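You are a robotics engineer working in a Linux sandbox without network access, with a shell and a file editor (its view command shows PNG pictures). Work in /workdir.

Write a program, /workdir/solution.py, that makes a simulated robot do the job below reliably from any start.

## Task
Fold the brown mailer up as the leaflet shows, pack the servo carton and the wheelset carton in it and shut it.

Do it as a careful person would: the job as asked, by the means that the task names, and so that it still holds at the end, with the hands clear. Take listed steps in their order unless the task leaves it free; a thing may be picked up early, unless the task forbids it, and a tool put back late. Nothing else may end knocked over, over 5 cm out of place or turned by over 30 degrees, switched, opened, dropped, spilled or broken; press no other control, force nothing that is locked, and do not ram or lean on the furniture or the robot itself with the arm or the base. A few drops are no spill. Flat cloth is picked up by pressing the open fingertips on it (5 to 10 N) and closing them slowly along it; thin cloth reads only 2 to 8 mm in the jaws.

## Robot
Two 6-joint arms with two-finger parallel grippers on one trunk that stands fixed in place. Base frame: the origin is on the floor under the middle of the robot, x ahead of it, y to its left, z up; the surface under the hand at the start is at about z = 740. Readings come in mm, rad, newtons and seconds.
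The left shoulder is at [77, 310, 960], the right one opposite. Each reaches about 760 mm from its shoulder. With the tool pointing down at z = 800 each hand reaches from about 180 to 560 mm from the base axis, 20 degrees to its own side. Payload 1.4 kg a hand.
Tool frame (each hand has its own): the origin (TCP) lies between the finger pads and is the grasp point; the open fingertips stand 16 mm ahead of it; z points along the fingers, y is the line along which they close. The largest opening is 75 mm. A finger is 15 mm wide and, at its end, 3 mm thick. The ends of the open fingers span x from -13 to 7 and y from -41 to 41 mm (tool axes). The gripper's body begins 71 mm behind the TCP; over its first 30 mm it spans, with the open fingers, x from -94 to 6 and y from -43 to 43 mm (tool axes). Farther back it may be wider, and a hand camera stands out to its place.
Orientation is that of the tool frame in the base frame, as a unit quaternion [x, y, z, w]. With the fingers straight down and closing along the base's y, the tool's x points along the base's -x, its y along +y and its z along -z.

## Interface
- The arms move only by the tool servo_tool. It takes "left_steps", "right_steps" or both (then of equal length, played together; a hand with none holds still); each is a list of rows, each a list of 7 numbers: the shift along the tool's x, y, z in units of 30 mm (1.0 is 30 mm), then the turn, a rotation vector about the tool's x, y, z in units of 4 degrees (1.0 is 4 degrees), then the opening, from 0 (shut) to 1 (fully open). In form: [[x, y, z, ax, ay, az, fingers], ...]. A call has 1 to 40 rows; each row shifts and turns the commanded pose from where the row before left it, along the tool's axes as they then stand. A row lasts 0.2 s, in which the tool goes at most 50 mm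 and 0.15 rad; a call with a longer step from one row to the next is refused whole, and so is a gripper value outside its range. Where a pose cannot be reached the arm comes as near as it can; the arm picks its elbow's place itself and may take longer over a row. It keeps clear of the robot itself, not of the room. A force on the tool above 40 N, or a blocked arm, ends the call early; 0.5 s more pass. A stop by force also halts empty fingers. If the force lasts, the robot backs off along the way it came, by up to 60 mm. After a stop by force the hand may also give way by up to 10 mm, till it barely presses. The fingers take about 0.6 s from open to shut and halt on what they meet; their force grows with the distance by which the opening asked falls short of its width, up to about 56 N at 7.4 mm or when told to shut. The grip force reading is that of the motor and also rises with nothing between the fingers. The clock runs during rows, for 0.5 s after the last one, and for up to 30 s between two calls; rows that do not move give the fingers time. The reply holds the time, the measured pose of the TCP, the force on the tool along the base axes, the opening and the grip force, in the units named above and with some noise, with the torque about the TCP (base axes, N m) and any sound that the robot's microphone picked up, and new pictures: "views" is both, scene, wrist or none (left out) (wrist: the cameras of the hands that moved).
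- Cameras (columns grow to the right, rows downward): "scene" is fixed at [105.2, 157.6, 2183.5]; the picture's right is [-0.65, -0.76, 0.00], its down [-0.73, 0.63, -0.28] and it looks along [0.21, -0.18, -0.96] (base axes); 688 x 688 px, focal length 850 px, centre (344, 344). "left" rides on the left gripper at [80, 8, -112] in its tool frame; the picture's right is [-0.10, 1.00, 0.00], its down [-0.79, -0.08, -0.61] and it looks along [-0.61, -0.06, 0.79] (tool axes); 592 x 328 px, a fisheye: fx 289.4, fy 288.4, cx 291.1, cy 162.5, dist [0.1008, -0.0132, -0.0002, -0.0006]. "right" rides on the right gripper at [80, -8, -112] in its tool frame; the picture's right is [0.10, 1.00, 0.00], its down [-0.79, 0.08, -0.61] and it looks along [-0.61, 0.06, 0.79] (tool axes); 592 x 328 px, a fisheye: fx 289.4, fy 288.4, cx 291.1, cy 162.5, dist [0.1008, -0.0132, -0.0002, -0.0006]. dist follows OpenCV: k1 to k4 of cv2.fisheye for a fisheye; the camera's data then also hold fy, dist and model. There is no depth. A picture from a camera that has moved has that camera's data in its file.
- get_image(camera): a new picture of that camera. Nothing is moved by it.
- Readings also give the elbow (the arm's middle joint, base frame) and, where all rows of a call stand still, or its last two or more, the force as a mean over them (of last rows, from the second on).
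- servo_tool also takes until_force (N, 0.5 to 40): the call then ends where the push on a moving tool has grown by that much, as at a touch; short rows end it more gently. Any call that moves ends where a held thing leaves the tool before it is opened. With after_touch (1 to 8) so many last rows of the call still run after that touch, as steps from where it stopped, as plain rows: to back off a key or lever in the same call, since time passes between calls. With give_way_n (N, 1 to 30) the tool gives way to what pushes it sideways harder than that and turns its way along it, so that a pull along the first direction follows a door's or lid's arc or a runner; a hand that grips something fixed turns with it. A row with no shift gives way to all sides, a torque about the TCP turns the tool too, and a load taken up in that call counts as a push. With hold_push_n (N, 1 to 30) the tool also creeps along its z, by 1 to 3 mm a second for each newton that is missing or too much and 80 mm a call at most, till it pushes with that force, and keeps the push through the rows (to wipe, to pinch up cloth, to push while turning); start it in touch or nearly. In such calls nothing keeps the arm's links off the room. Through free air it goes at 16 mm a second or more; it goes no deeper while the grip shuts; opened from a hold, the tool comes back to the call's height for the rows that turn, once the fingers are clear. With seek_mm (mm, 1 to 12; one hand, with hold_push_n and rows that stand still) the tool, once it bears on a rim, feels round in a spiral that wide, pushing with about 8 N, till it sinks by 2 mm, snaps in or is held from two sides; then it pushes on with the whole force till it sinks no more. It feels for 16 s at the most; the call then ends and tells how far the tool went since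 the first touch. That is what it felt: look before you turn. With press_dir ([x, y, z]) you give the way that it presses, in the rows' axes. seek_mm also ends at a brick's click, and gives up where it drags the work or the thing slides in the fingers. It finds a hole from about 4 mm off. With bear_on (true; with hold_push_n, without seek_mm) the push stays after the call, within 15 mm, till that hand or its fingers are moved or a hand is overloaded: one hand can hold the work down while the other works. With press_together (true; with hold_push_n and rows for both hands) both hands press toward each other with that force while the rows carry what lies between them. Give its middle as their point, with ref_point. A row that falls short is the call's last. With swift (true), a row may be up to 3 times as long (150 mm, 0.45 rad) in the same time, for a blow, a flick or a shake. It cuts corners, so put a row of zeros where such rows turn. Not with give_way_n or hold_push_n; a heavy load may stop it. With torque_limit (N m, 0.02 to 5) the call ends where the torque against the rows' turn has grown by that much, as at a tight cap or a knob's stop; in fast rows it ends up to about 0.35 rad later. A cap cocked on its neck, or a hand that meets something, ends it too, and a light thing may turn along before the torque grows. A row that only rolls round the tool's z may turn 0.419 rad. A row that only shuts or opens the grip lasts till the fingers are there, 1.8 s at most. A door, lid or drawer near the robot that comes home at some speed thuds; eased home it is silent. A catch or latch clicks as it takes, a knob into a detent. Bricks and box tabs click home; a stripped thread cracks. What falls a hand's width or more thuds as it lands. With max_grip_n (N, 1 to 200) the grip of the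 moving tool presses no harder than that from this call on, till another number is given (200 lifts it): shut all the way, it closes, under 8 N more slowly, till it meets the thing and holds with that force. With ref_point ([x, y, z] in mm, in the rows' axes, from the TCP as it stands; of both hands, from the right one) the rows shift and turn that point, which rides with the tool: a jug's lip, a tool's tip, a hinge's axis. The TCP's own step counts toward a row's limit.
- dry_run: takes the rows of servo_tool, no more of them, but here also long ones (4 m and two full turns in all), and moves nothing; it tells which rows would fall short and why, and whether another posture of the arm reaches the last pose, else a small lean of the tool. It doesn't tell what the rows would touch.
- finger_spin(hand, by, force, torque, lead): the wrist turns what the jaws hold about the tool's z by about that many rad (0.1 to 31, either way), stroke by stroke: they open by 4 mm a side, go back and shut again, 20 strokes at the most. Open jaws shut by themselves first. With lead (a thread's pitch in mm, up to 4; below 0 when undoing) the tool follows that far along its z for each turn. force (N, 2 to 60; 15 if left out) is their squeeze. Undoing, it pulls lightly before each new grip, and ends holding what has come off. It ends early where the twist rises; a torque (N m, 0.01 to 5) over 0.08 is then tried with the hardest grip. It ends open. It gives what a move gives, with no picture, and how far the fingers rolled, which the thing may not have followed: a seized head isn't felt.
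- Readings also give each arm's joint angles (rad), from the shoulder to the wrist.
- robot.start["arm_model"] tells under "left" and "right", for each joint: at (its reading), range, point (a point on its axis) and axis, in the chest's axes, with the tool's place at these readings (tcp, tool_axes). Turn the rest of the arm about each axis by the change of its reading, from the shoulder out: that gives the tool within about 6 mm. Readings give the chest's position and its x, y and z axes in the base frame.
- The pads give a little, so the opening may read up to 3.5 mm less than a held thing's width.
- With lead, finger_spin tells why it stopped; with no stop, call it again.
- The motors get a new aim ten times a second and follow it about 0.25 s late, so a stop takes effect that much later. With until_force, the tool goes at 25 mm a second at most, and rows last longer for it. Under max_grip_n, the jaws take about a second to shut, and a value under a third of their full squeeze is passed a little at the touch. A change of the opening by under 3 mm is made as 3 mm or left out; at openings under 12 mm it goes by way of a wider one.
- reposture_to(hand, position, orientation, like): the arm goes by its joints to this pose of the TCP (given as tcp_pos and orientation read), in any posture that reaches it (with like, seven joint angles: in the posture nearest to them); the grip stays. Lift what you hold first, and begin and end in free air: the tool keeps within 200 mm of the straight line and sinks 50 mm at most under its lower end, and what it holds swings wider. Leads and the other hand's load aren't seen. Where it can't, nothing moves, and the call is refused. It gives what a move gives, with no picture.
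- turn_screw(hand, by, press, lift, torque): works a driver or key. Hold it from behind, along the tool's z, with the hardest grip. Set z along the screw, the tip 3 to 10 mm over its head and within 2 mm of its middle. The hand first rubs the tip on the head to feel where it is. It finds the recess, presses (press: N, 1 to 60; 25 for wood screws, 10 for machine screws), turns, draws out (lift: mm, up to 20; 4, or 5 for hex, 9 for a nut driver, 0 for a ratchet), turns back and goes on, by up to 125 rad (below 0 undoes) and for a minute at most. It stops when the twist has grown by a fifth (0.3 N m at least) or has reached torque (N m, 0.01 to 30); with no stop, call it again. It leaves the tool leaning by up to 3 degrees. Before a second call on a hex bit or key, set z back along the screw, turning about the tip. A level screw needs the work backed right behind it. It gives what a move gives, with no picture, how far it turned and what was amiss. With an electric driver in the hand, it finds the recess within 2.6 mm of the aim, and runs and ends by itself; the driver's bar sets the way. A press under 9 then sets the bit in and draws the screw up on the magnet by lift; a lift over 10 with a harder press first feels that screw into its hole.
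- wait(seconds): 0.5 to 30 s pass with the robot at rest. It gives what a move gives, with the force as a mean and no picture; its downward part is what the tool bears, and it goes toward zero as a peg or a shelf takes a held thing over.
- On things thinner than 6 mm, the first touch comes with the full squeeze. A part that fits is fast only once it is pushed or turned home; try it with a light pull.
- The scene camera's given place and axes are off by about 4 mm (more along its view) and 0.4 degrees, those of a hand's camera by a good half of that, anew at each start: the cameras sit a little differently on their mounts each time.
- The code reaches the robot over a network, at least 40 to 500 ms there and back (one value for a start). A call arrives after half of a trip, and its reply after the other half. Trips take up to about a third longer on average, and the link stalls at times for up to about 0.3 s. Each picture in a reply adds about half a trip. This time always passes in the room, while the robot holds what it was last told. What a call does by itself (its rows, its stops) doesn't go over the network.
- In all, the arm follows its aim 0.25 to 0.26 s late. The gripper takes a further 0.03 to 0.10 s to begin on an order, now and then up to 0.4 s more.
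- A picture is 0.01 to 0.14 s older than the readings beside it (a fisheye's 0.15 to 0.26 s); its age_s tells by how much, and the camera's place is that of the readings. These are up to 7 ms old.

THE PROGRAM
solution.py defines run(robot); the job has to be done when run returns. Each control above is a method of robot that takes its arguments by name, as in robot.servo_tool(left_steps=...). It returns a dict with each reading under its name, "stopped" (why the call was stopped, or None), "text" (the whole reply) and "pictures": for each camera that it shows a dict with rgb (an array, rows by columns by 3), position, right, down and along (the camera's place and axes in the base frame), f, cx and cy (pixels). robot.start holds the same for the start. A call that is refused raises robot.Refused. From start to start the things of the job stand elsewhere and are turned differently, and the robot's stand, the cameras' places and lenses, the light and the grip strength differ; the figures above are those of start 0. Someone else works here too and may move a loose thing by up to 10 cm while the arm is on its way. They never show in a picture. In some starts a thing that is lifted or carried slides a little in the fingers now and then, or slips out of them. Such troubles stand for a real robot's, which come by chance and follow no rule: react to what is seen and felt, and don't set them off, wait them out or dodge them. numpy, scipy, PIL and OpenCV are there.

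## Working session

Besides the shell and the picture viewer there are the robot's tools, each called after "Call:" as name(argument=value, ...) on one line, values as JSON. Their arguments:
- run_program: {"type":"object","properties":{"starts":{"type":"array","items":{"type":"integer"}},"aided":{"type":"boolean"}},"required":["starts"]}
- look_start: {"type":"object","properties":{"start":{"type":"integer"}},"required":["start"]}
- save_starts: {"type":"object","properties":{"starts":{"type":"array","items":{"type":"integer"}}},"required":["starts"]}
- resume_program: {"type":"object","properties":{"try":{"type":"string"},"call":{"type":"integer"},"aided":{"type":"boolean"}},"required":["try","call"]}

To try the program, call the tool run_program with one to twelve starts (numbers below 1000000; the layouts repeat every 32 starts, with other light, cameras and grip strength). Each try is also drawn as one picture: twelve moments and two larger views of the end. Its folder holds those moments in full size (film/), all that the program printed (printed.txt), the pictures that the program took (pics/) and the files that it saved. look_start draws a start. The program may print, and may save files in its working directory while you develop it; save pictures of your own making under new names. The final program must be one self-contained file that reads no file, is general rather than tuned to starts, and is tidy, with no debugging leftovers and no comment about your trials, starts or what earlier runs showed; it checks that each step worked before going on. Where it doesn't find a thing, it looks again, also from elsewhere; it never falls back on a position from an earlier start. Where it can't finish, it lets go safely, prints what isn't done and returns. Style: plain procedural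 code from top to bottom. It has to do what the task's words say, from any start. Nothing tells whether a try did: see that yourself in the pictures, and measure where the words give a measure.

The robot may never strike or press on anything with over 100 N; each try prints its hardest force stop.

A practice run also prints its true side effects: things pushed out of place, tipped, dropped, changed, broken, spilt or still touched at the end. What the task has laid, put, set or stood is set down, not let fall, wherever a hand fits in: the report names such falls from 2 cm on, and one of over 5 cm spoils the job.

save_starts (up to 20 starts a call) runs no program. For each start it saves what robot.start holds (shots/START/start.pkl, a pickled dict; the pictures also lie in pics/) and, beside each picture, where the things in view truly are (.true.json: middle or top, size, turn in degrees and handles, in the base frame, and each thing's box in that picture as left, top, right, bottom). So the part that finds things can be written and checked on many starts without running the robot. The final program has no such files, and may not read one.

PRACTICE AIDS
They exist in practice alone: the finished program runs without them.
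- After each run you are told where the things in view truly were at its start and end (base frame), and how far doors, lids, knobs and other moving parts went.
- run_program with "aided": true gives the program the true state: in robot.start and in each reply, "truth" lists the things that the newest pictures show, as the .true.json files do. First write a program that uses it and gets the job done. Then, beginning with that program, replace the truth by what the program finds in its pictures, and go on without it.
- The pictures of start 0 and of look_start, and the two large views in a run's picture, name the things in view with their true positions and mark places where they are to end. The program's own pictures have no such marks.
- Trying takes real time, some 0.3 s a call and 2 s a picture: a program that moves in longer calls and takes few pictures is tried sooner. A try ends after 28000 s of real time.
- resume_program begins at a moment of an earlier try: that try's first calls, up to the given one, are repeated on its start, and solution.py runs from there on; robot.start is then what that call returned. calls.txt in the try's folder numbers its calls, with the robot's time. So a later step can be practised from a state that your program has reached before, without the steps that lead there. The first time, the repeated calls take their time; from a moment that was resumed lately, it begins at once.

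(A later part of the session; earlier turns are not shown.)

```bash
cd /workdir && wc -l core.py sight.py steps.py && cat steps.py
```

```text
  479 core.py
  172 sight.py
 1031 steps.py
 1682 total
from sight import *

CARD = 3.0
WORK = vec(417, 0, 0)                               # the box's pose for folding its sides and lid


class Stop(Exception):
    """The job cannot go on."""


def note(tag, hand=None, finger=0):
    rb = STATE['robot']
    miss = STATE.pop('miss', 0)
    more = (hand[0], where(hand, finger), 'f', __import__('dev').force(hand)) if hand else ()
    say(rb.n, round(STATE['reply']['t']), tag, *more, *(('MISS', miss) if miss > .5 else ()))


# ---------------------------------------------------------------- the mailer's frame

def at(hand, ahead, out, up):
    """A place in the mailer's frame; out runs to the hand's own side."""
    origin, axes = frame(STATE['pose'])
    return origin + axes @ vec(ahead, SIDE[hand] * out, up)


def way(hand, place, angles, grip=0.0, finger=0, push=(0, 0, 0)):
    """A waypoint for the outer (1) or inner (-1) fingertip, or for their middle (0).

    The tool is leant to its camera's side, tilted outward, and twisted so that the camera swings outward."""
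    (tilt, lean, twist), s = angles, SIDE[hand]
    R = rz(STATE['pose'][2] - s * twist) @ rx(-s * tilt) @ ry(-lean) @ DOWN
    return at(hand, *place) - R[:, 1] * s * finger * 37.5 * grip, R, grip, at(hand, *push) - at(hand, 0, 0, 0)


def where(hand, finger=0):
    """A fingertip's place as (ahead, out, up)."""
    origin, axes = frame(STATE['pose'])
    p, R = true_pose(hand, joints(hand))
    p = p + R[:, 1] * SIDE[hand] * finger * STATE['reply'][hand + '_width'] / 2
    return axes.T @ (p - origin) * vec(1, SIDE[hand], 1)


def on_arc(hand, crease, degrees, radius, angles, across=0, along=0, grip=0.0, finger=0, off=4):
    """A waypoint behind a panel that stands at an angle, pushing across it and along it toward its crease."""
    point, flat, up = np.array(crease, float)
    c, s = np.cos(np.radians(degrees)), np.sin(np.radians(degrees))
    radial, normal = c * flat + s * up, c * up - s * flat
    return way(hand, point + radius * radial - off * normal, angles, grip, finger, across * normal - along * radial)


def polar(hand, crease, finger=0):
    """A fingertip's angle about a crease and its distance from it."""
    point, flat, up = np.array(crease, float)
    d = where(hand, finger) - point
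    return np.degrees(np.arctan2(d @ up, d @ flat)), np.hypot(d @ up, d @ flat)


def expect(folds, spread=0):
    """Notes the angles that creases should have now, and how far they may be off."""
    STATE['folds'].update(folds)
    STATE['meant'].update(folds)
    STATE['loose'] = {name: s for name, s in {**STATE['loose'], **dict.fromkeys(folds, spread)}.items() if s}


def look(*failures, camera='scene'):
    """Finds the mailer again; tells whether it is folded as expected rather than in one of these other ways."""
    view, = snap(camera)
    cases = [(failure, {**STATE['loose'], **dict.fromkeys(failure, 12)}) for failure in ({}, *failures)]
    fits = [fit_mailer(view, STATE['pose'], {**STATE['folds'], **failure}, loose) for failure, loose in cases]
    if min(fit['wrong'] for fit in fits) > 120:
        for k, (failure, loose) in enumerate(cases):
            folds = {**STATE['meant'], **failure}
            rough = search_mailer(view, folds, STATE['pose'][2] + np.arange(-48, 49, 4))
            starts = [STATE['pose'] + change for change in ((10, 0, 0), (-10, 0, 0), (0, 10, 4), (0, -10, -4))]
            starts += [rough] * int(np.linalg.norm((rough - STATE['pose'])[:2]) < 180)
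            fits[k] = min([fit_mailer(view, start, folds, loose) for start in starts] + [fits[k]],
                          key=lambda fit: fit['cost'] + fit['wrong'])
    best = int(np.argmin([fit['cost'] + fit['wrong'] + 120 * (k > 0) for k, fit in enumerate(fits)]))
    STATE.update(pose=fits[best]['pose'], folds=fits[best]['folds'], loose=cases[best][1])
    STATE['meant'].update(cases[best][0])
    say(STATE['robot'].n, 'look', STATE['pose'], 'err', STATE['pose'] - STATE['robot'].pose(), 'cost', round(fits[best]['cost']), 'wrong', fits[best]['wrong'], [round(f['cost'] + f['wrong'] - fits[0]['cost'] - fits[0]['wrong']) for f in fits[1:]], ' '.join('%s=%.0f' % (''.join(w[0] for w in n.split()), STATE['folds'][n]) for n in STATE['loose']), '|', STATE['robot'].angles())
    if np.abs((STATE['pose'] - WORK)[:2] / [190, 300]).max() > 1:
        raise Stop('the mailer has got out of reach')
    return best == 0


def is_near(pose, limits):
    return np.abs((STATE['pose'] - pose) / limits).max() < 1


def stays(limits=(20, 20, 8)):
    """Looks whether the mailer still lies where it did."""
    before = STATE['pose']
    look()
    return is_near(before, limits)


def park(*hands):
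    play({hand: swing(hand, vec(140, 535 * SIDE[hand], 930), DOWN, 1) for hand in hands})
    for hand in hands:
        regain(hand)


def beside(hand):
    return way(hand, (-70, 200, 130), (30, 15, 20))


def draw_near(*hands):
    play({hand: swing(hand, *beside(hand)[:3]) for hand in hands}, rest=0)


def aside(hand):
    move(hand, beside(hand), speed=250)
    regain(hand)


def grasp(hand, waypoint, newtons):
    """Shuts the fingers at a waypoint and waits till they bear; gives their opening."""
    reply = move(hand, waypoint, rest=5, max_grip_n=newtons)
    for _ in range(3):
        if reply[hand + '_grip_force'] < newtons / 3:
            reply = play({hand: stay(hand)}, rest=2)
    return reply[hand + '_width']


def release(*hands):
    """Ends the hands' pushes where their fingertips have got to, and lifts them."""
    for hand in hands:
        ARM[hand].update(goal=joints(hand), trim=np.zeros(6))
    play({hand: trace(hand, [goal(hand), (goal(hand)[0] + [0, 0, 40], goal(hand)[1])]) for hand in hands})


# ---------------------------------------------------------------- getting ready

def survey():
    """Finds the flat blank; pictures of it from several postures give the arms' true geometry."""
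    for attempt in range(4):
        view, = snap('scene')
        STATE['edge'] = find_table_edge(view)
        pose = STATE['pose'] = fit_mailer(view, search_mailer(view, {}, range(0, 360, 4)), {}, {})['pose']
        shots = [('scene', view['picture'], None)]
        for hand, s in SIDE.items():
            for yaw, head, tilt, height in ((-40, 0, 0, 130), (-130, -40, 25, 100), (-20, -130, 35, 90),
                                            (60, -40, 30, 100), (-70, 30, 35, 110)):
                R = rz(head * s) @ ry(-tilt) @ rz((yaw - head) * s) @ DOWN
                p = vec(min(pose[0] + 20, 430), pose[1] + 20 * s, TABLE + height + 15 * attempt) - 30 * R[:, 0]
                while solve_joints(hand, p, R)[0][2] < 1.1:
                    p[:2] += .05 * (ARM[hand]['points'][0] - p)[:2]
                picture = play({hand: swing(hand, p, R)}, rest=2, views='wrist')['pictures'][hand]
                shots.append((hand, picture, joints(hand)))
            park(hand)
        if stays(3):
            for reaches in ((40, 30, 25, 15, 8, 4, 3, 3), (15, 8, 4, 3, 3)):
                views = fit_views(shots, STATE['pose'], reaches)
                STATE['pose'] = calibrate(views, STATE['pose'])
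            cameras = [view['name'] for view in views]
            say('cal', STATE['pose'], STATE['edge'], [round(float(v['misfit']), 1) for v in views])
            if 'scene' in cameras and all(cameras.count(hand) >= 3 for hand in SIDE):
                return
    raise Stop('the flat mailer was not found')


def drag(target):
    """Slides the flat blank toward a pose under a fingertip of each hand."""
    start, down = STATE['pose'], vec(0, 0, -5)
    angle = wrap(target[2] - start[2])
    angle = np.clip(1.4 * angle + np.clip(3 * angle, -9, 9), -60, 60)
    axes = {hand: rz(-50 * s) @ ry(-30) @ DOWN for hand, s in SIDE.items()}
    spots = {hand: [vec(*(start + (target - start) * k)[:2], TABLE + 4) + rz(angle * (k - .5)) @ vec(-10, 85 * s, 0)
                    for k in np.linspace(0, 1, 6)] for hand, s in SIDE.items()}
    if min(tip(hand)[2] for hand in SIDE) > TABLE + 100:
        play({hand: swing(hand, spots[hand][0] + [0, 0, 60], axes[hand], 0) for hand in SIDE}, rest=0)
        if not stays(8):
            return
    play({hand: trace(hand, [(spots[hand][0] + [0, 0, 18], axes[hand])]) for hand in SIDE}, rest=0)
    play({hand: trace(hand, [(spots[hand][0], axes[hand])], 40) for hand in SIDE}, rest=0)
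    play({hand: trace(hand, [(spots[hand][0], axes[hand], 0, down)]) for hand in SIDE}, rest=0)
    shift = {hand: tip(hand) - spots[hand][0] for hand in SIDE}
    rows = int(max(np.linalg.norm(spots[hand][1] - spots[hand][0]) for hand in SIDE) / 14) + 1
    paths = {hand: [] for hand in SIDE}
    for hand in SIDE:
        for a, b in zip(spots[hand], spots[hand][1:]):
            pull = 3 * (b - a) / (np.linalg.norm(b - a) + .5)
            paths[hand] += [(solve_joints(hand, a + (b - a) * k / rows, axes[hand], ARM[hand]['goal'])[0], 0, down + pull)
                            for k in range(1, rows + 1)]
    play(paths)
    for _ in range(2):
        short = {hand: (spots[hand][-1] + shift[hand] - tip(hand)) * [1, 1, 0] for hand in SIDE}
        if max(np.linalg.norm(v) for v in short.values()) < 4:
            break
        play({hand: trace(hand, [(goal(hand)[0] + np.clip(short[hand], -20, 20), axes[hand], 0, ARM[hand]['push'])], 60)
              for hand in SIDE})
    release(*SIDE)
    STATE['pose'] = vec(*target[:2], start[2] + angle * .6)
    look()


def lay_out(hand):
    """Brings the blank before the robot, with its front wall toward this hand."""
    target = vec(388, 40 * SIDE[hand], -74 * SIDE[hand])
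    for _ in range(8):
        drag(target)
        if abs(wrap(STATE['pose'][2] - target[2])) < 6 and np.linalg.norm((STATE['pose'] - target)[:2]) < 18:
            play({hand: trace(hand, [(goal(hand)[0] + [0, 60 * s, 50], goal(hand)[1])]) for hand, s in SIDE.items()})
            return
    raise Stop('the flat mailer could not be slid into reach')


# ---------------------------------------------------------------- front and back wall

def hold(hand, ahead, out, angles, grip, newtons):
    """Pins the card to the table with the fingertips; spread, they also keep it from turning."""
    move(hand, way(hand, (ahead, out, 22), angles, grip), rest=0)
    move(hand, way(hand, (ahead, out, 4), angles, grip), speed=40, rest=0)
    move(hand, way(hand, (ahead, out, 4), angles, grip, push=(0, 0, -newtons)), speed=80)
    note('hold', hand)


def slip_under(hand, start, end, angles):
    """Slides the shut fingertips under a raised edge, clear of the table, on which they would jam."""
    move(hand, way(hand, np.add(start, (0, 0, 22)), angles), way(hand, np.add(start, (0, 0, 4)), angles), rest=0)
    move(hand, way(hand, np.add(start, np.subtract(end, start) * .15), angles), speed=40)
    settle(hand, within=2, tries=2)
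    note('before', hand)
    move(hand, way(hand, end, angles), speed=60)
    note('under', hand)


def peel(hand, crease, radius, twist, preload, stages):
    """Lifts a flat edge by the friction of one pad, far enough to leave it raised; tells whether the pad held."""
    point, flat, up = np.array(crease, float)
    grip, edge = .4, point + radius * flat
    move(hand, way(hand, edge + 8 * flat + 16 * up, (12, 0, twist), grip, 1), rest=0)
    move(hand, way(hand, edge + 8 * flat - 3 * up, (12, 0, twist), grip, 1, -5 * up), speed=30)
    low = where(hand, 1)[2] * up
    move(hand, way(hand, edge - flat + low - up, (12, 0, twist), grip, 1, -2 * flat - 5 * up),
         way(hand, edge - flat + low - 2 * up, (12, 0, twist), grip, 1, -preload * flat - 5 * up),
         way(hand, edge - flat + low - 2 * up, (12, 0, twist), grip, 1, -preload * flat - 2.5 * up), speed=40, rest=2)
    note('edge', hand, 1)
    crease, held = (point + low, flat, up), []
    for stage in stages:
        move(hand, *[on_arc(hand, crease, a, radius - 2 - .3 * max(a - 10, 0), (max(min(12 + a, 22) - a, -14), 0, twist),
                            min(a / 8, 1.2), preload, grip, 1, 0) for a in stage], speed=100, rest=0)
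        held.append(polar(hand, crease, 1)[1] > radius - 25 - .7 * (stage[-1] - 16))
        note('peel %d polar %.0f %.0f' % (stage[-1], *polar(hand, crease, 1)), hand, 1)
        if not held[-1]:
            break
    a = stage[-1]
    move(hand, *[on_arc(hand, crease, a - d, radius + r, (max(22 - a + d, -14), 0, twist), 0, 0, grip, 1, 0)
                 for d, r in ((3, 0), (10, 8), (16, 28))])
    return all(held)


def raise_front_half(hand):
    """Peels the front edge up while the other hand pins the back wall, which leaves both creases a little bent."""
    other, pin = OTHER[hand], (25, 8, 90)
    for _ in range(6):
        play({other: swing(other, *way(other, (80, -26, 70), pin)[:3]),
              hand: swing(hand, *way(hand, (-128, 26, 70), (12, 0, -90), .4, 1)[:3])}, rest=0)
        hold(other, 80, -26, pin, 0, 14)
        if not stays():
            release(other)
            park(*SIDE)
            lay_out(hand)
            continue
        if peel(hand, ((54, 26, 0), (-1, 0, 0), (0, 0, 1)), 173, -90, 8, ((2, 5, 10, 16, 22, 28), (33, 38, 43))):
            expect({'back wall': 8}, 4)
            return
        release(other)
        look()
    raise Stop('the front wall could not be lifted off the table')


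def fold_front_wall(hand):
    """Gets a fingertip under the front wall and bends it far enough over to stay upright."""
    other, pin, low = OTHER[hand], (35, 10, 90), (53, 3, -98)
    crease = (-54, 26, 1.5), (-1, 0, 0), (0, 0, 1)
    for _ in range(3):
        if STATE['folds'].get('front wall', 0) < 25:
            raise_front_half(hand)
        slip_under(hand, (-145, 26, 8), (-108, 26, 8), low)
        release(other)
        move(other, way(other, (10, -26, 50), pin))
        hold(other, 0, -26, pin, 0, 14)
        move(hand, *[on_arc(hand, crease, a, max(45, 58 - a / 5), (min(53, 75 - a / 3.2), 3, -98), 4 + 2 * (a > 140), 1)
                     for a in (25, 40, 55, 70, 85, 100, 115, 130, 146)], speed=70)
        note('push polar %.0f %.0f' % polar(hand, crease), hand)
        STATE['robot'].wait(seconds=8)
        move(hand, *[on_arc(hand, crease, a, 48, (35, 0, -90)) for a in (120, 100, 70)], way(hand, (-150, 26, 90), (35, 0, -90)))
        expect({'front wall': 81}, 4)
        if look({'front wall': 10}, {'front wall': 45}):
            return
        release(other)
    raise Stop('the front wall does not stay up')


def fold_back_wall(hand):
    """Pins the far side flap with the other hand and bends the back wall over by its lid."""
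    other, pin, low = OTHER[hand], (0, 39, 9), (52, 15, 74)
    crease = (54, 0, 1.5), (1, 0, 0), (0, 0, 1)
    for attempt in range(3):
        move(other, way(other, (-110, 120, 100), (15, 20, -45), .75), way(other, (-22, 197, 70), pin, .65), rest=0)
        hold(other, -22, 197, pin, .65, 14)
        if not attempt:
            release(hand)
            move(hand, way(hand, (150, 0, 90), (35, 10, 85)), speed=200, rest=0)
< truncated lines 312-672 >
...attempt % 2 and (pose, size)
        note('hover %s %s' % (pose, found and found[0]))
        if found and np.linalg.norm((found[0] - pose)[:2]) < 25 and abs(wrap(found[0][2] - pose[2], 180)) < 20:
            p, R = vec(*found[0][:2], p[2]), rz(wrap(found[0][2] - pose[2], 180)) @ R
            move(hand, (p + [0, 0, 30], R), (p, R), speed=100, rest=0)
            note('down %s' % (tip(hand) - p))
            if tip(hand)[2] < p[2] + 6:
                settle(hand, within=2, tries=1)
                grasp(hand, (p, R, 0), 10)
            note('took %.1f %.1f' % (STATE['reply'][hand + '_width'], STATE['reply'][hand + '_grip_force']))
            if holds(hand, size):
                move(hand, (p + [0, 0, 25], R), speed=60, rest=0)
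            if holds(hand, size):
                STATE['load'] = hand, size
                return hand, size
            move(hand, (*goal(hand), 1), (p + [0, 0, 90], R), rest=0)
            break
        if not found or found[0][1] * SIDE[hand] <= 0:
            park(hand)
    park(hand)
    return None


def lower(hand, p, R):
    """Lowers the carton, unless it has slipped out; tells whether nothing as high as a wall was in its way."""
    if not holds(*STATE['load']):
        return True
    move(hand, (p + [0, 0, 12], R), speed=100, rest=0)
    return not move(hand, (p - [0, 0, 2], R), speed=30)['stopped'] and tip(hand)[2] < p[2] + 28


def leave(hand, size):
    """Lets go of the lowered carton; tells whether it was still in the hand."""
    (p, R), kept = goal(hand), holds(hand, size)
    note('put %.1f' % STATE['reply'][hand + '_width'], hand)
    STATE['load'] = None
    move(hand, (p, R, (size[1] + 9) / 75), rest=2)
    move(hand, (p + [0, 0, 97], R), speed=100, rest=0)
    return kept


def put_aside(hand, size):
    """Sets the lifted carton down beyond the sweep of the blank's flaps; gives how it then lies, or None."""
    R, s = goal(hand)[1], SIDE[hand]
    spot = vec(400, s * max(400, s * STATE['pose'][1] + 345), 0)
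    there, axes = vec(*spot[:2], TABLE + size[2] - 12), rz(-np.degrees(np.arctan2(-R[0, 1], R[1, 1]))) @ R
    move(hand, (there + [0, 0, 25], axes), rest=0)
    lower(hand, there, axes)
    kept = leave(hand, size)
    park(hand)
    return (spot, size) if kept else None


def set_aside(name):
    """Takes a carton out of the way; gives how it then lies."""
    for _ in range(6):
        taken = take(name, (20, 0))
        lying = taken and put_aside(*taken)
        if lying:
            return lying
    raise Stop(f'the {name} does not stay in the fingers')


def shows_inside(name, camera):
    """Whether a new picture shows a carton's top within the box's walls."""
    (view,), (origin, axes) = snap(camera), frame(STATE['pose'])
    eye = view['camera'][0]
    share = 1 - (CARD + CARTONS[name][2]) / (eye[2] - TABLE)
    middles = [(eye[:2] + (patch.mean(0) - eye[:2]) * share - origin[:2]) @ axes[:2, :2] for patch in carton_patches(view, name)]
    say('packed', camera, middles)
    return any(abs(ahead) < 54 and abs(out) < 80 for ahead, out in middles)


def is_packed(name, hand):
    """Looks into the box from above and, failing that, with the hand's camera."""
    look()
    if shows_inside(name, 'scene'):
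        return True
    play({hand: swing(hand, *way(hand, (-32, 75, 170), (0, 0, 90), 1)[:3])}, rest=3)
    inside = shows_inside(name, hand)
    park(hand)
    return inside


def lay_in(hand, size):
    """Lowers the lifted carton into its half of the box; tells whether it got there."""
    for _ in range(3):
        square_up(OTHER[hand])
        there, axes = way(hand, (3, 27, CARD + size[2] - 12), (0, 32, 0))[:2]
        route = [(at(hand, 0, 230, 35), axes), (at(hand, 0, 150, 95), axes), (there + [0, 0, 85], axes)]
        move(hand, *route, rest=0)
        settle(hand, within=2, tries=1)
        if stays((10, 10, 6)) and lower(hand, there, axes) and stays((12, 12, 8)):
            return True
        move(hand, route[2], (vec(400, 320 * SIDE[hand], TABLE + 95), axes), (vec(400, 400 * SIDE[hand], TABLE + 35), axes))
    return False


def pack(name, lying):
    """Packs a carton that has been set aside."""
    for _ in range(4):
        taken = take(name, (32,), lying)
        if taken and lay_in(*taken):
            hand = taken[0]
            leave(*taken)
            aside(hand)
            park(hand)
            if is_packed(name, hand):
                return
        elif taken:
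            put_aside(*taken)
        if abs((locate(name)[0] - STATE['pose'])[:2] @ rz(STATE['pose'][2])[:2, :2] / [60, 95]).max() < 1:
            return
        lying = set_aside(name)
    raise Stop(f'the {name} is not in the box')


# ---------------------------------------------------------------- lid

def fold_wing(hand, top=163):
    """Bends the lid's wing far enough over to stay square; short of that, it would land on the side wall."""
    other, wing = OTHER[hand], hand + ' lid wing'
    for _ in range(4):
        draw_near(*SIDE)
        take_hold(other)
        if STATE['folds']['lid'] > 5:
            ease_lid(hand)
            aside(hand)
        swept = swing_flap(hand, ((54, 77, 104), (0, 1, 0), (-1, 0, 0)),
                           {0: (37, 55, 8, 0), 60: (39, 57, -2, -14), top: (39, 60, -2, -38)}, 45, 22, (20, 180, 125), 2.5)
        aside(hand)
        unpinch(other)
        aside(other)
        park(*SIDE)
        expect({wing: 90})
        if look({wing: 10}) and swept:
            return
    raise Stop(f'the {wing} does not stay in')


def fold_tuck(hand):
    """Bends the tuck flap over, while the other hand clamps the lid across its flat wing."""
    other, clamp = OTHER[hand], (3, 68, 90)
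    crease = (53, -5, 171), (0, 0, 1), (-1, 0, 0)
    course = {0: (42, 55, 5, 0), 18: (42, 54, 5, 3), 53: (41, 50, 8, 20), 88: (40, 27, 27, 58), 116: (40, 3, 33, 83)}
    for _ in range(5):
        square_up(other)
        draw_near(*SIDE)
        clear, swept = way(other, (50, 175, 166), clamp, .95), None
        move(other, clear, speed=200, rest=0)
        if stays():
            move(other, way(other, (50, 57, 118), clamp, .95), speed=80, rest=0)
            settle(other, within=2, tries=2)
            width = grasp(other, way(other, (55, 57, 118), clamp), 45)
            note('clamped %.1f' % width, other)
            if stays() and 1 < width < 5:
                move(other, way(other, (55, 57, 118), clamp, push=(-1, 0, -6)))
                swept = swing_flap(hand, crease, course, 150, 32, (20, 170, 220), 4, inward=0)
                move(other, way(other, (55, 57, 118), clamp))
                expect({'tuck flap': 65})
            move(other, (*goal(other), .8), rest=2)
            move(other, clear, rest=0)
        aside(other)
        aside(hand)
        park(*SIDE)
        if look({'tuck flap': 10}) and swept:
            return
    raise Stop('the tuck flap does not stay bent')


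def on_lid(lid, radius, tuck=None, off=3):
    """A place (ahead, up) on the lid's outer face, or on the tuck flap's."""
    def along(degrees):
        return vec(-np.sin(np.radians(degrees)), np.cos(np.radians(degrees)))

    if tuck is None:
        return vec(54, 66.5) + radius * along(lid) + off * along(lid - 90)
    return vec(54, 66.5) + 104.5 * along(lid) + radius * along(lid + tuck) + off * along(lid + tuck - 90)


def fork(hand, rear, front, ahead=0, down=0):
    """A waypoint with the fingertips at two places (ahead, up), one behind the other."""
    d = rear - front
    angles = np.degrees(np.arctan2(-d[1], d[0])), 25, 90
    return way(hand, (rear[0], -5, rear[1]), angles, np.linalg.norm(d) / 75, 1, (ahead, 0, -down))


def pin_side(hand):
    """Pins the box by the top of a side wall, clear of the lid and its wing; tells whether the box was still there."""
    angles = (42, 8, 0)
    touch, press = way(hand, (0, 82, 69), angles), way(hand, (0, 82, 69), angles, push=(0, -1.3, -18))
    move(hand, way(hand, (0, 130, 110), angles), way(hand, (0, 82, 80), angles), rest=0)
    settle(hand)
    if not stays((8, 5, 5)):
        return False
    move(hand, touch, speed=30, rest=0)
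    move(hand, press, speed=60)
    note('pinned', hand)
    return stays((14, 10, 8)) and where(hand)[2] > 52


def tip_lid(hand):
    """Bends the lid forward from behind, so that it stays leaning over the box; tells whether its wings went in."""
    angles = (-14, 33, 90)
    move(hand, way(hand, (70, 110, 215), angles), way(hand, (86, -15, 210), angles), speed=160, rest=0)
    move(hand, way(hand, (84, -15, 155), angles), speed=70, rest=0)
    for lid in (15, 35, 55):
        ahead, up = on_lid(lid, 88, off=5)
        move(hand, way(hand, (ahead, -15, up), angles, push=(-1.5, 0, 0)), speed=70)
        note('lid %d %s pin %s' % (lid, STATE['robot'].pose(), where(OTHER[hand])), hand)
    went = where(hand)[2] < 138
    move(hand, way(hand, (45, -15, 160), angles), way(hand, (40, -10, 200), angles), speed=70, rest=0)
    move(hand, way(hand, (20, 170, 200), angles), speed=200)
    expect({'lid': 24 if went else 7}, 8)
    look()
    return went


def tuck_in(hand, bend):
    """With one fingertip on the lid and one on the tuck flap, steers the flap in behind the front wall.

    The less the flap is bent on the way, the better it holds the lid. The hand makes up for what it has trailed."""
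    start, lead = STATE['folds']['lid'] - 1, np.zeros(3)
    front = on_lid(start, 34, 47)
    move(hand, fork(hand, front + (62, 42), front + (0, 34)), speed=160, rest=0, max_grip_n=200)
    move(hand, fork(hand, front + (62, 0), front), speed=70)
    settle(hand, within=2, tries=2)
    note('astride', hand, -1)
    for lid, tuck, gap, radius, ahead in ((start + 2, 85, 10, 34, 1), (start / 2 + 23, 100, 5, 34, 1.5), (44, 107, 3, 34, 2),
                                          (45, bend - 5, 3, 34, 2), (48, bend, 3, 34, 2.5), (56, bend, 3, 34, 3),
                                          (64, bend - 6, 3, 31, 2.5), (71, 103, 3, 22, 1), (77, 92, 3, 13, -.5)):
        p, R, grip, push = fork(hand, on_lid(lid, 72, off=gap), on_lid(lid, radius, tuck, 2), ahead, 3 + (lid > 70))
        move(hand, (p + lead, R, grip, push), speed=40)
        lead = np.clip(lead + (.3 if gap > 3 else .7) * (p - tip(hand)) * [1, 0, 1], -15, 15)
        note('fork %d %d w %.0f/%.0f short %s lead %s %s' % (lid, tuck, STATE['reply'][hand + '_width'], grip * 75, p - tip(hand), lead, STATE['robot'].pose()), hand, -1)
        if np.linalg.norm(p - tip(hand)) > 22:
            return False
    return True


def press_lid(hand):
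    """Presses the lid home with the rear fingertip, in the end without the other hand, which may be in the lid's way."""
    if where(hand)[2] > 150:
        move(hand, fork(hand, vec(-14, 130), vec(-84, 125)), rest=0)
    for lid, up in ((80, 82), (90, 84)):
        move(hand, fork(hand, on_lid(lid, 74), vec(-86, up), -1, 4), speed=40)
        note('down %d' % lid, hand, 1)
    release(OTHER[hand])
    move(hand, fork(hand, on_lid(91, 74), vec(-86, 84), -1, 8), speed=40, rest=30)
    note('pressed', hand, 1)


def lid_gap(hand):
    """How far the lid's front edge stands up, seen from low down at the side."""
    move(hand, way(hand, (0, 130, 95), (0, 30, 90), 1), rest=3)
    (view,), tops = snap(hand), []
    for ahead in (-44, -36, 30, 40):
        uv = project(view['picture'], view['camera'], np.array([at(hand, ahead, -77, up) for up in np.arange(60, 100, .25)]))
        red, _, light = (map_coordinates(layer, uv.T[::-1], order=1) for layer in view['tones'].transpose(2, 0, 1))
        tops.append(np.argmax(np.r_[(red < .12) & (light > -1.3), True]) / 4)
    note('gap %s' % np.round(tops, 1).tolist(), hand)
    return np.mean(tops[:2]) - np.mean(tops[2:])


def is_shut(hand):
    """Checks from above and from the side that the lid is down with its flaps inside."""
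    STATE['loose'] = {}
    expect({'lid': 90, 'tuck flap': 90, 'left lid wing': 90, 'right lid wing': 90})
    if not look({'lid': 54, 'tuck flap': 60}, {'lid': 25, 'tuck flap': 65}):
        return False
    play({hand: swing(hand, *way(hand, (0, 160, 170), (0, 8, 90), 1)[:3])}, rest=3)
    shut = look({'lid': 75}, {'lid': 60}, camera=hand) and lid_gap(hand) < 3
    park(hand)
    return shut


def shut_lid(hand):
    other = OTHER[hand]
    for bend in (119, 123, 126, 128, 128):
        for _ in range(4):
            square_up(other)
            play({other: swing(other, *way(other, (-20, 200, 130), (42, 8, 0))[:3]),
                  hand: swing(hand, *way(hand, (20, 200, 200), (-14, 33, 90))[:3])}, rest=0)
            if pin_side(other):
                break
            release(other)
            aside(other)
            park(*SIDE)
        else:
            raise Stop('the box could not be pinned')
        wings_in = STATE['folds']['lid'] > 16 or tip_lid(hand)
        if wings_in and (STATE['folds']['lid'] > 68 or tuck_in(hand, bend)):
            press_lid(hand)
        if tip(hand)[2] < TABLE + 180:
            p, R = goal(hand)
            move(hand, (p, R), (p + [0, 0, 8], R, .95), (p + [-10, 0, 70], R), speed=50)
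        note('shut', hand)
        release(other)
        aside(other)
        park(*SIDE)
        if not wings_in:
            look()
            for side in SIDE:
                fold_wing(side, 172)
        elif is_shut(hand):
            return
    raise Stop('the lid does not stay shut')


# ---------------------------------------------------------------- the job

def fold_walls():
    """Makes an open box of the flat blank."""
    look()
    first = 'left' if STATE['pose'][2] < 0 else 'right'
    second = OTHER[first]
    lay_out(first)
    fold_front_wall(first)
    fold_back_wall(second)
    turn_square(first)
    play({first: swing(first, *way(first, (-70, 200, 110), (48, 11, -16))[:3])}, rest=0)
    fold_ears(first)
    let_go(second)
    fold_side(second)
    fold_side(first)


def fold_lid_flaps():
    expect({'left lid wing': 3, 'right lid wing': 3, 'lid': 0}, 6)
    look()
    fold_wing('left')
    fold_tuck('left')
    fold_wing('right')


def withdraw():
    """Lets go of whatever the hands hold and takes them clear."""
    if STATE['load']:
        put_aside(*STATE['load'])
    for hand in SIDE:
        if tip(hand)[2] < TABLE + 170:
            unpinch(hand)
            aside(hand)
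    park(*SIDE)


def run(robot):
    set_up(robot)
    undone = ['the mailer is not folded up', *(f'the {name} is not packed' for name in CARTONS), 'the lid is not shut']
    try:
        park(*SIDE)
        survey()
        lying = {name: set_aside(name) for name in CARTONS}
        fold_walls()
        undone.pop(0)
        for name in CARTONS:
            pack(name, lying[name])
            undone.pop(0)
        fold_lid_flaps()
        shut_lid('right')
        print('Done: the mailer is folded, packed and shut.')
    except (Stop, robot.Refused) as reason:
        say('STOP', reason)
        print(f'Stopped, because {reason}. Not done: {"; ".join(undone)}.')
        withdraw()
```

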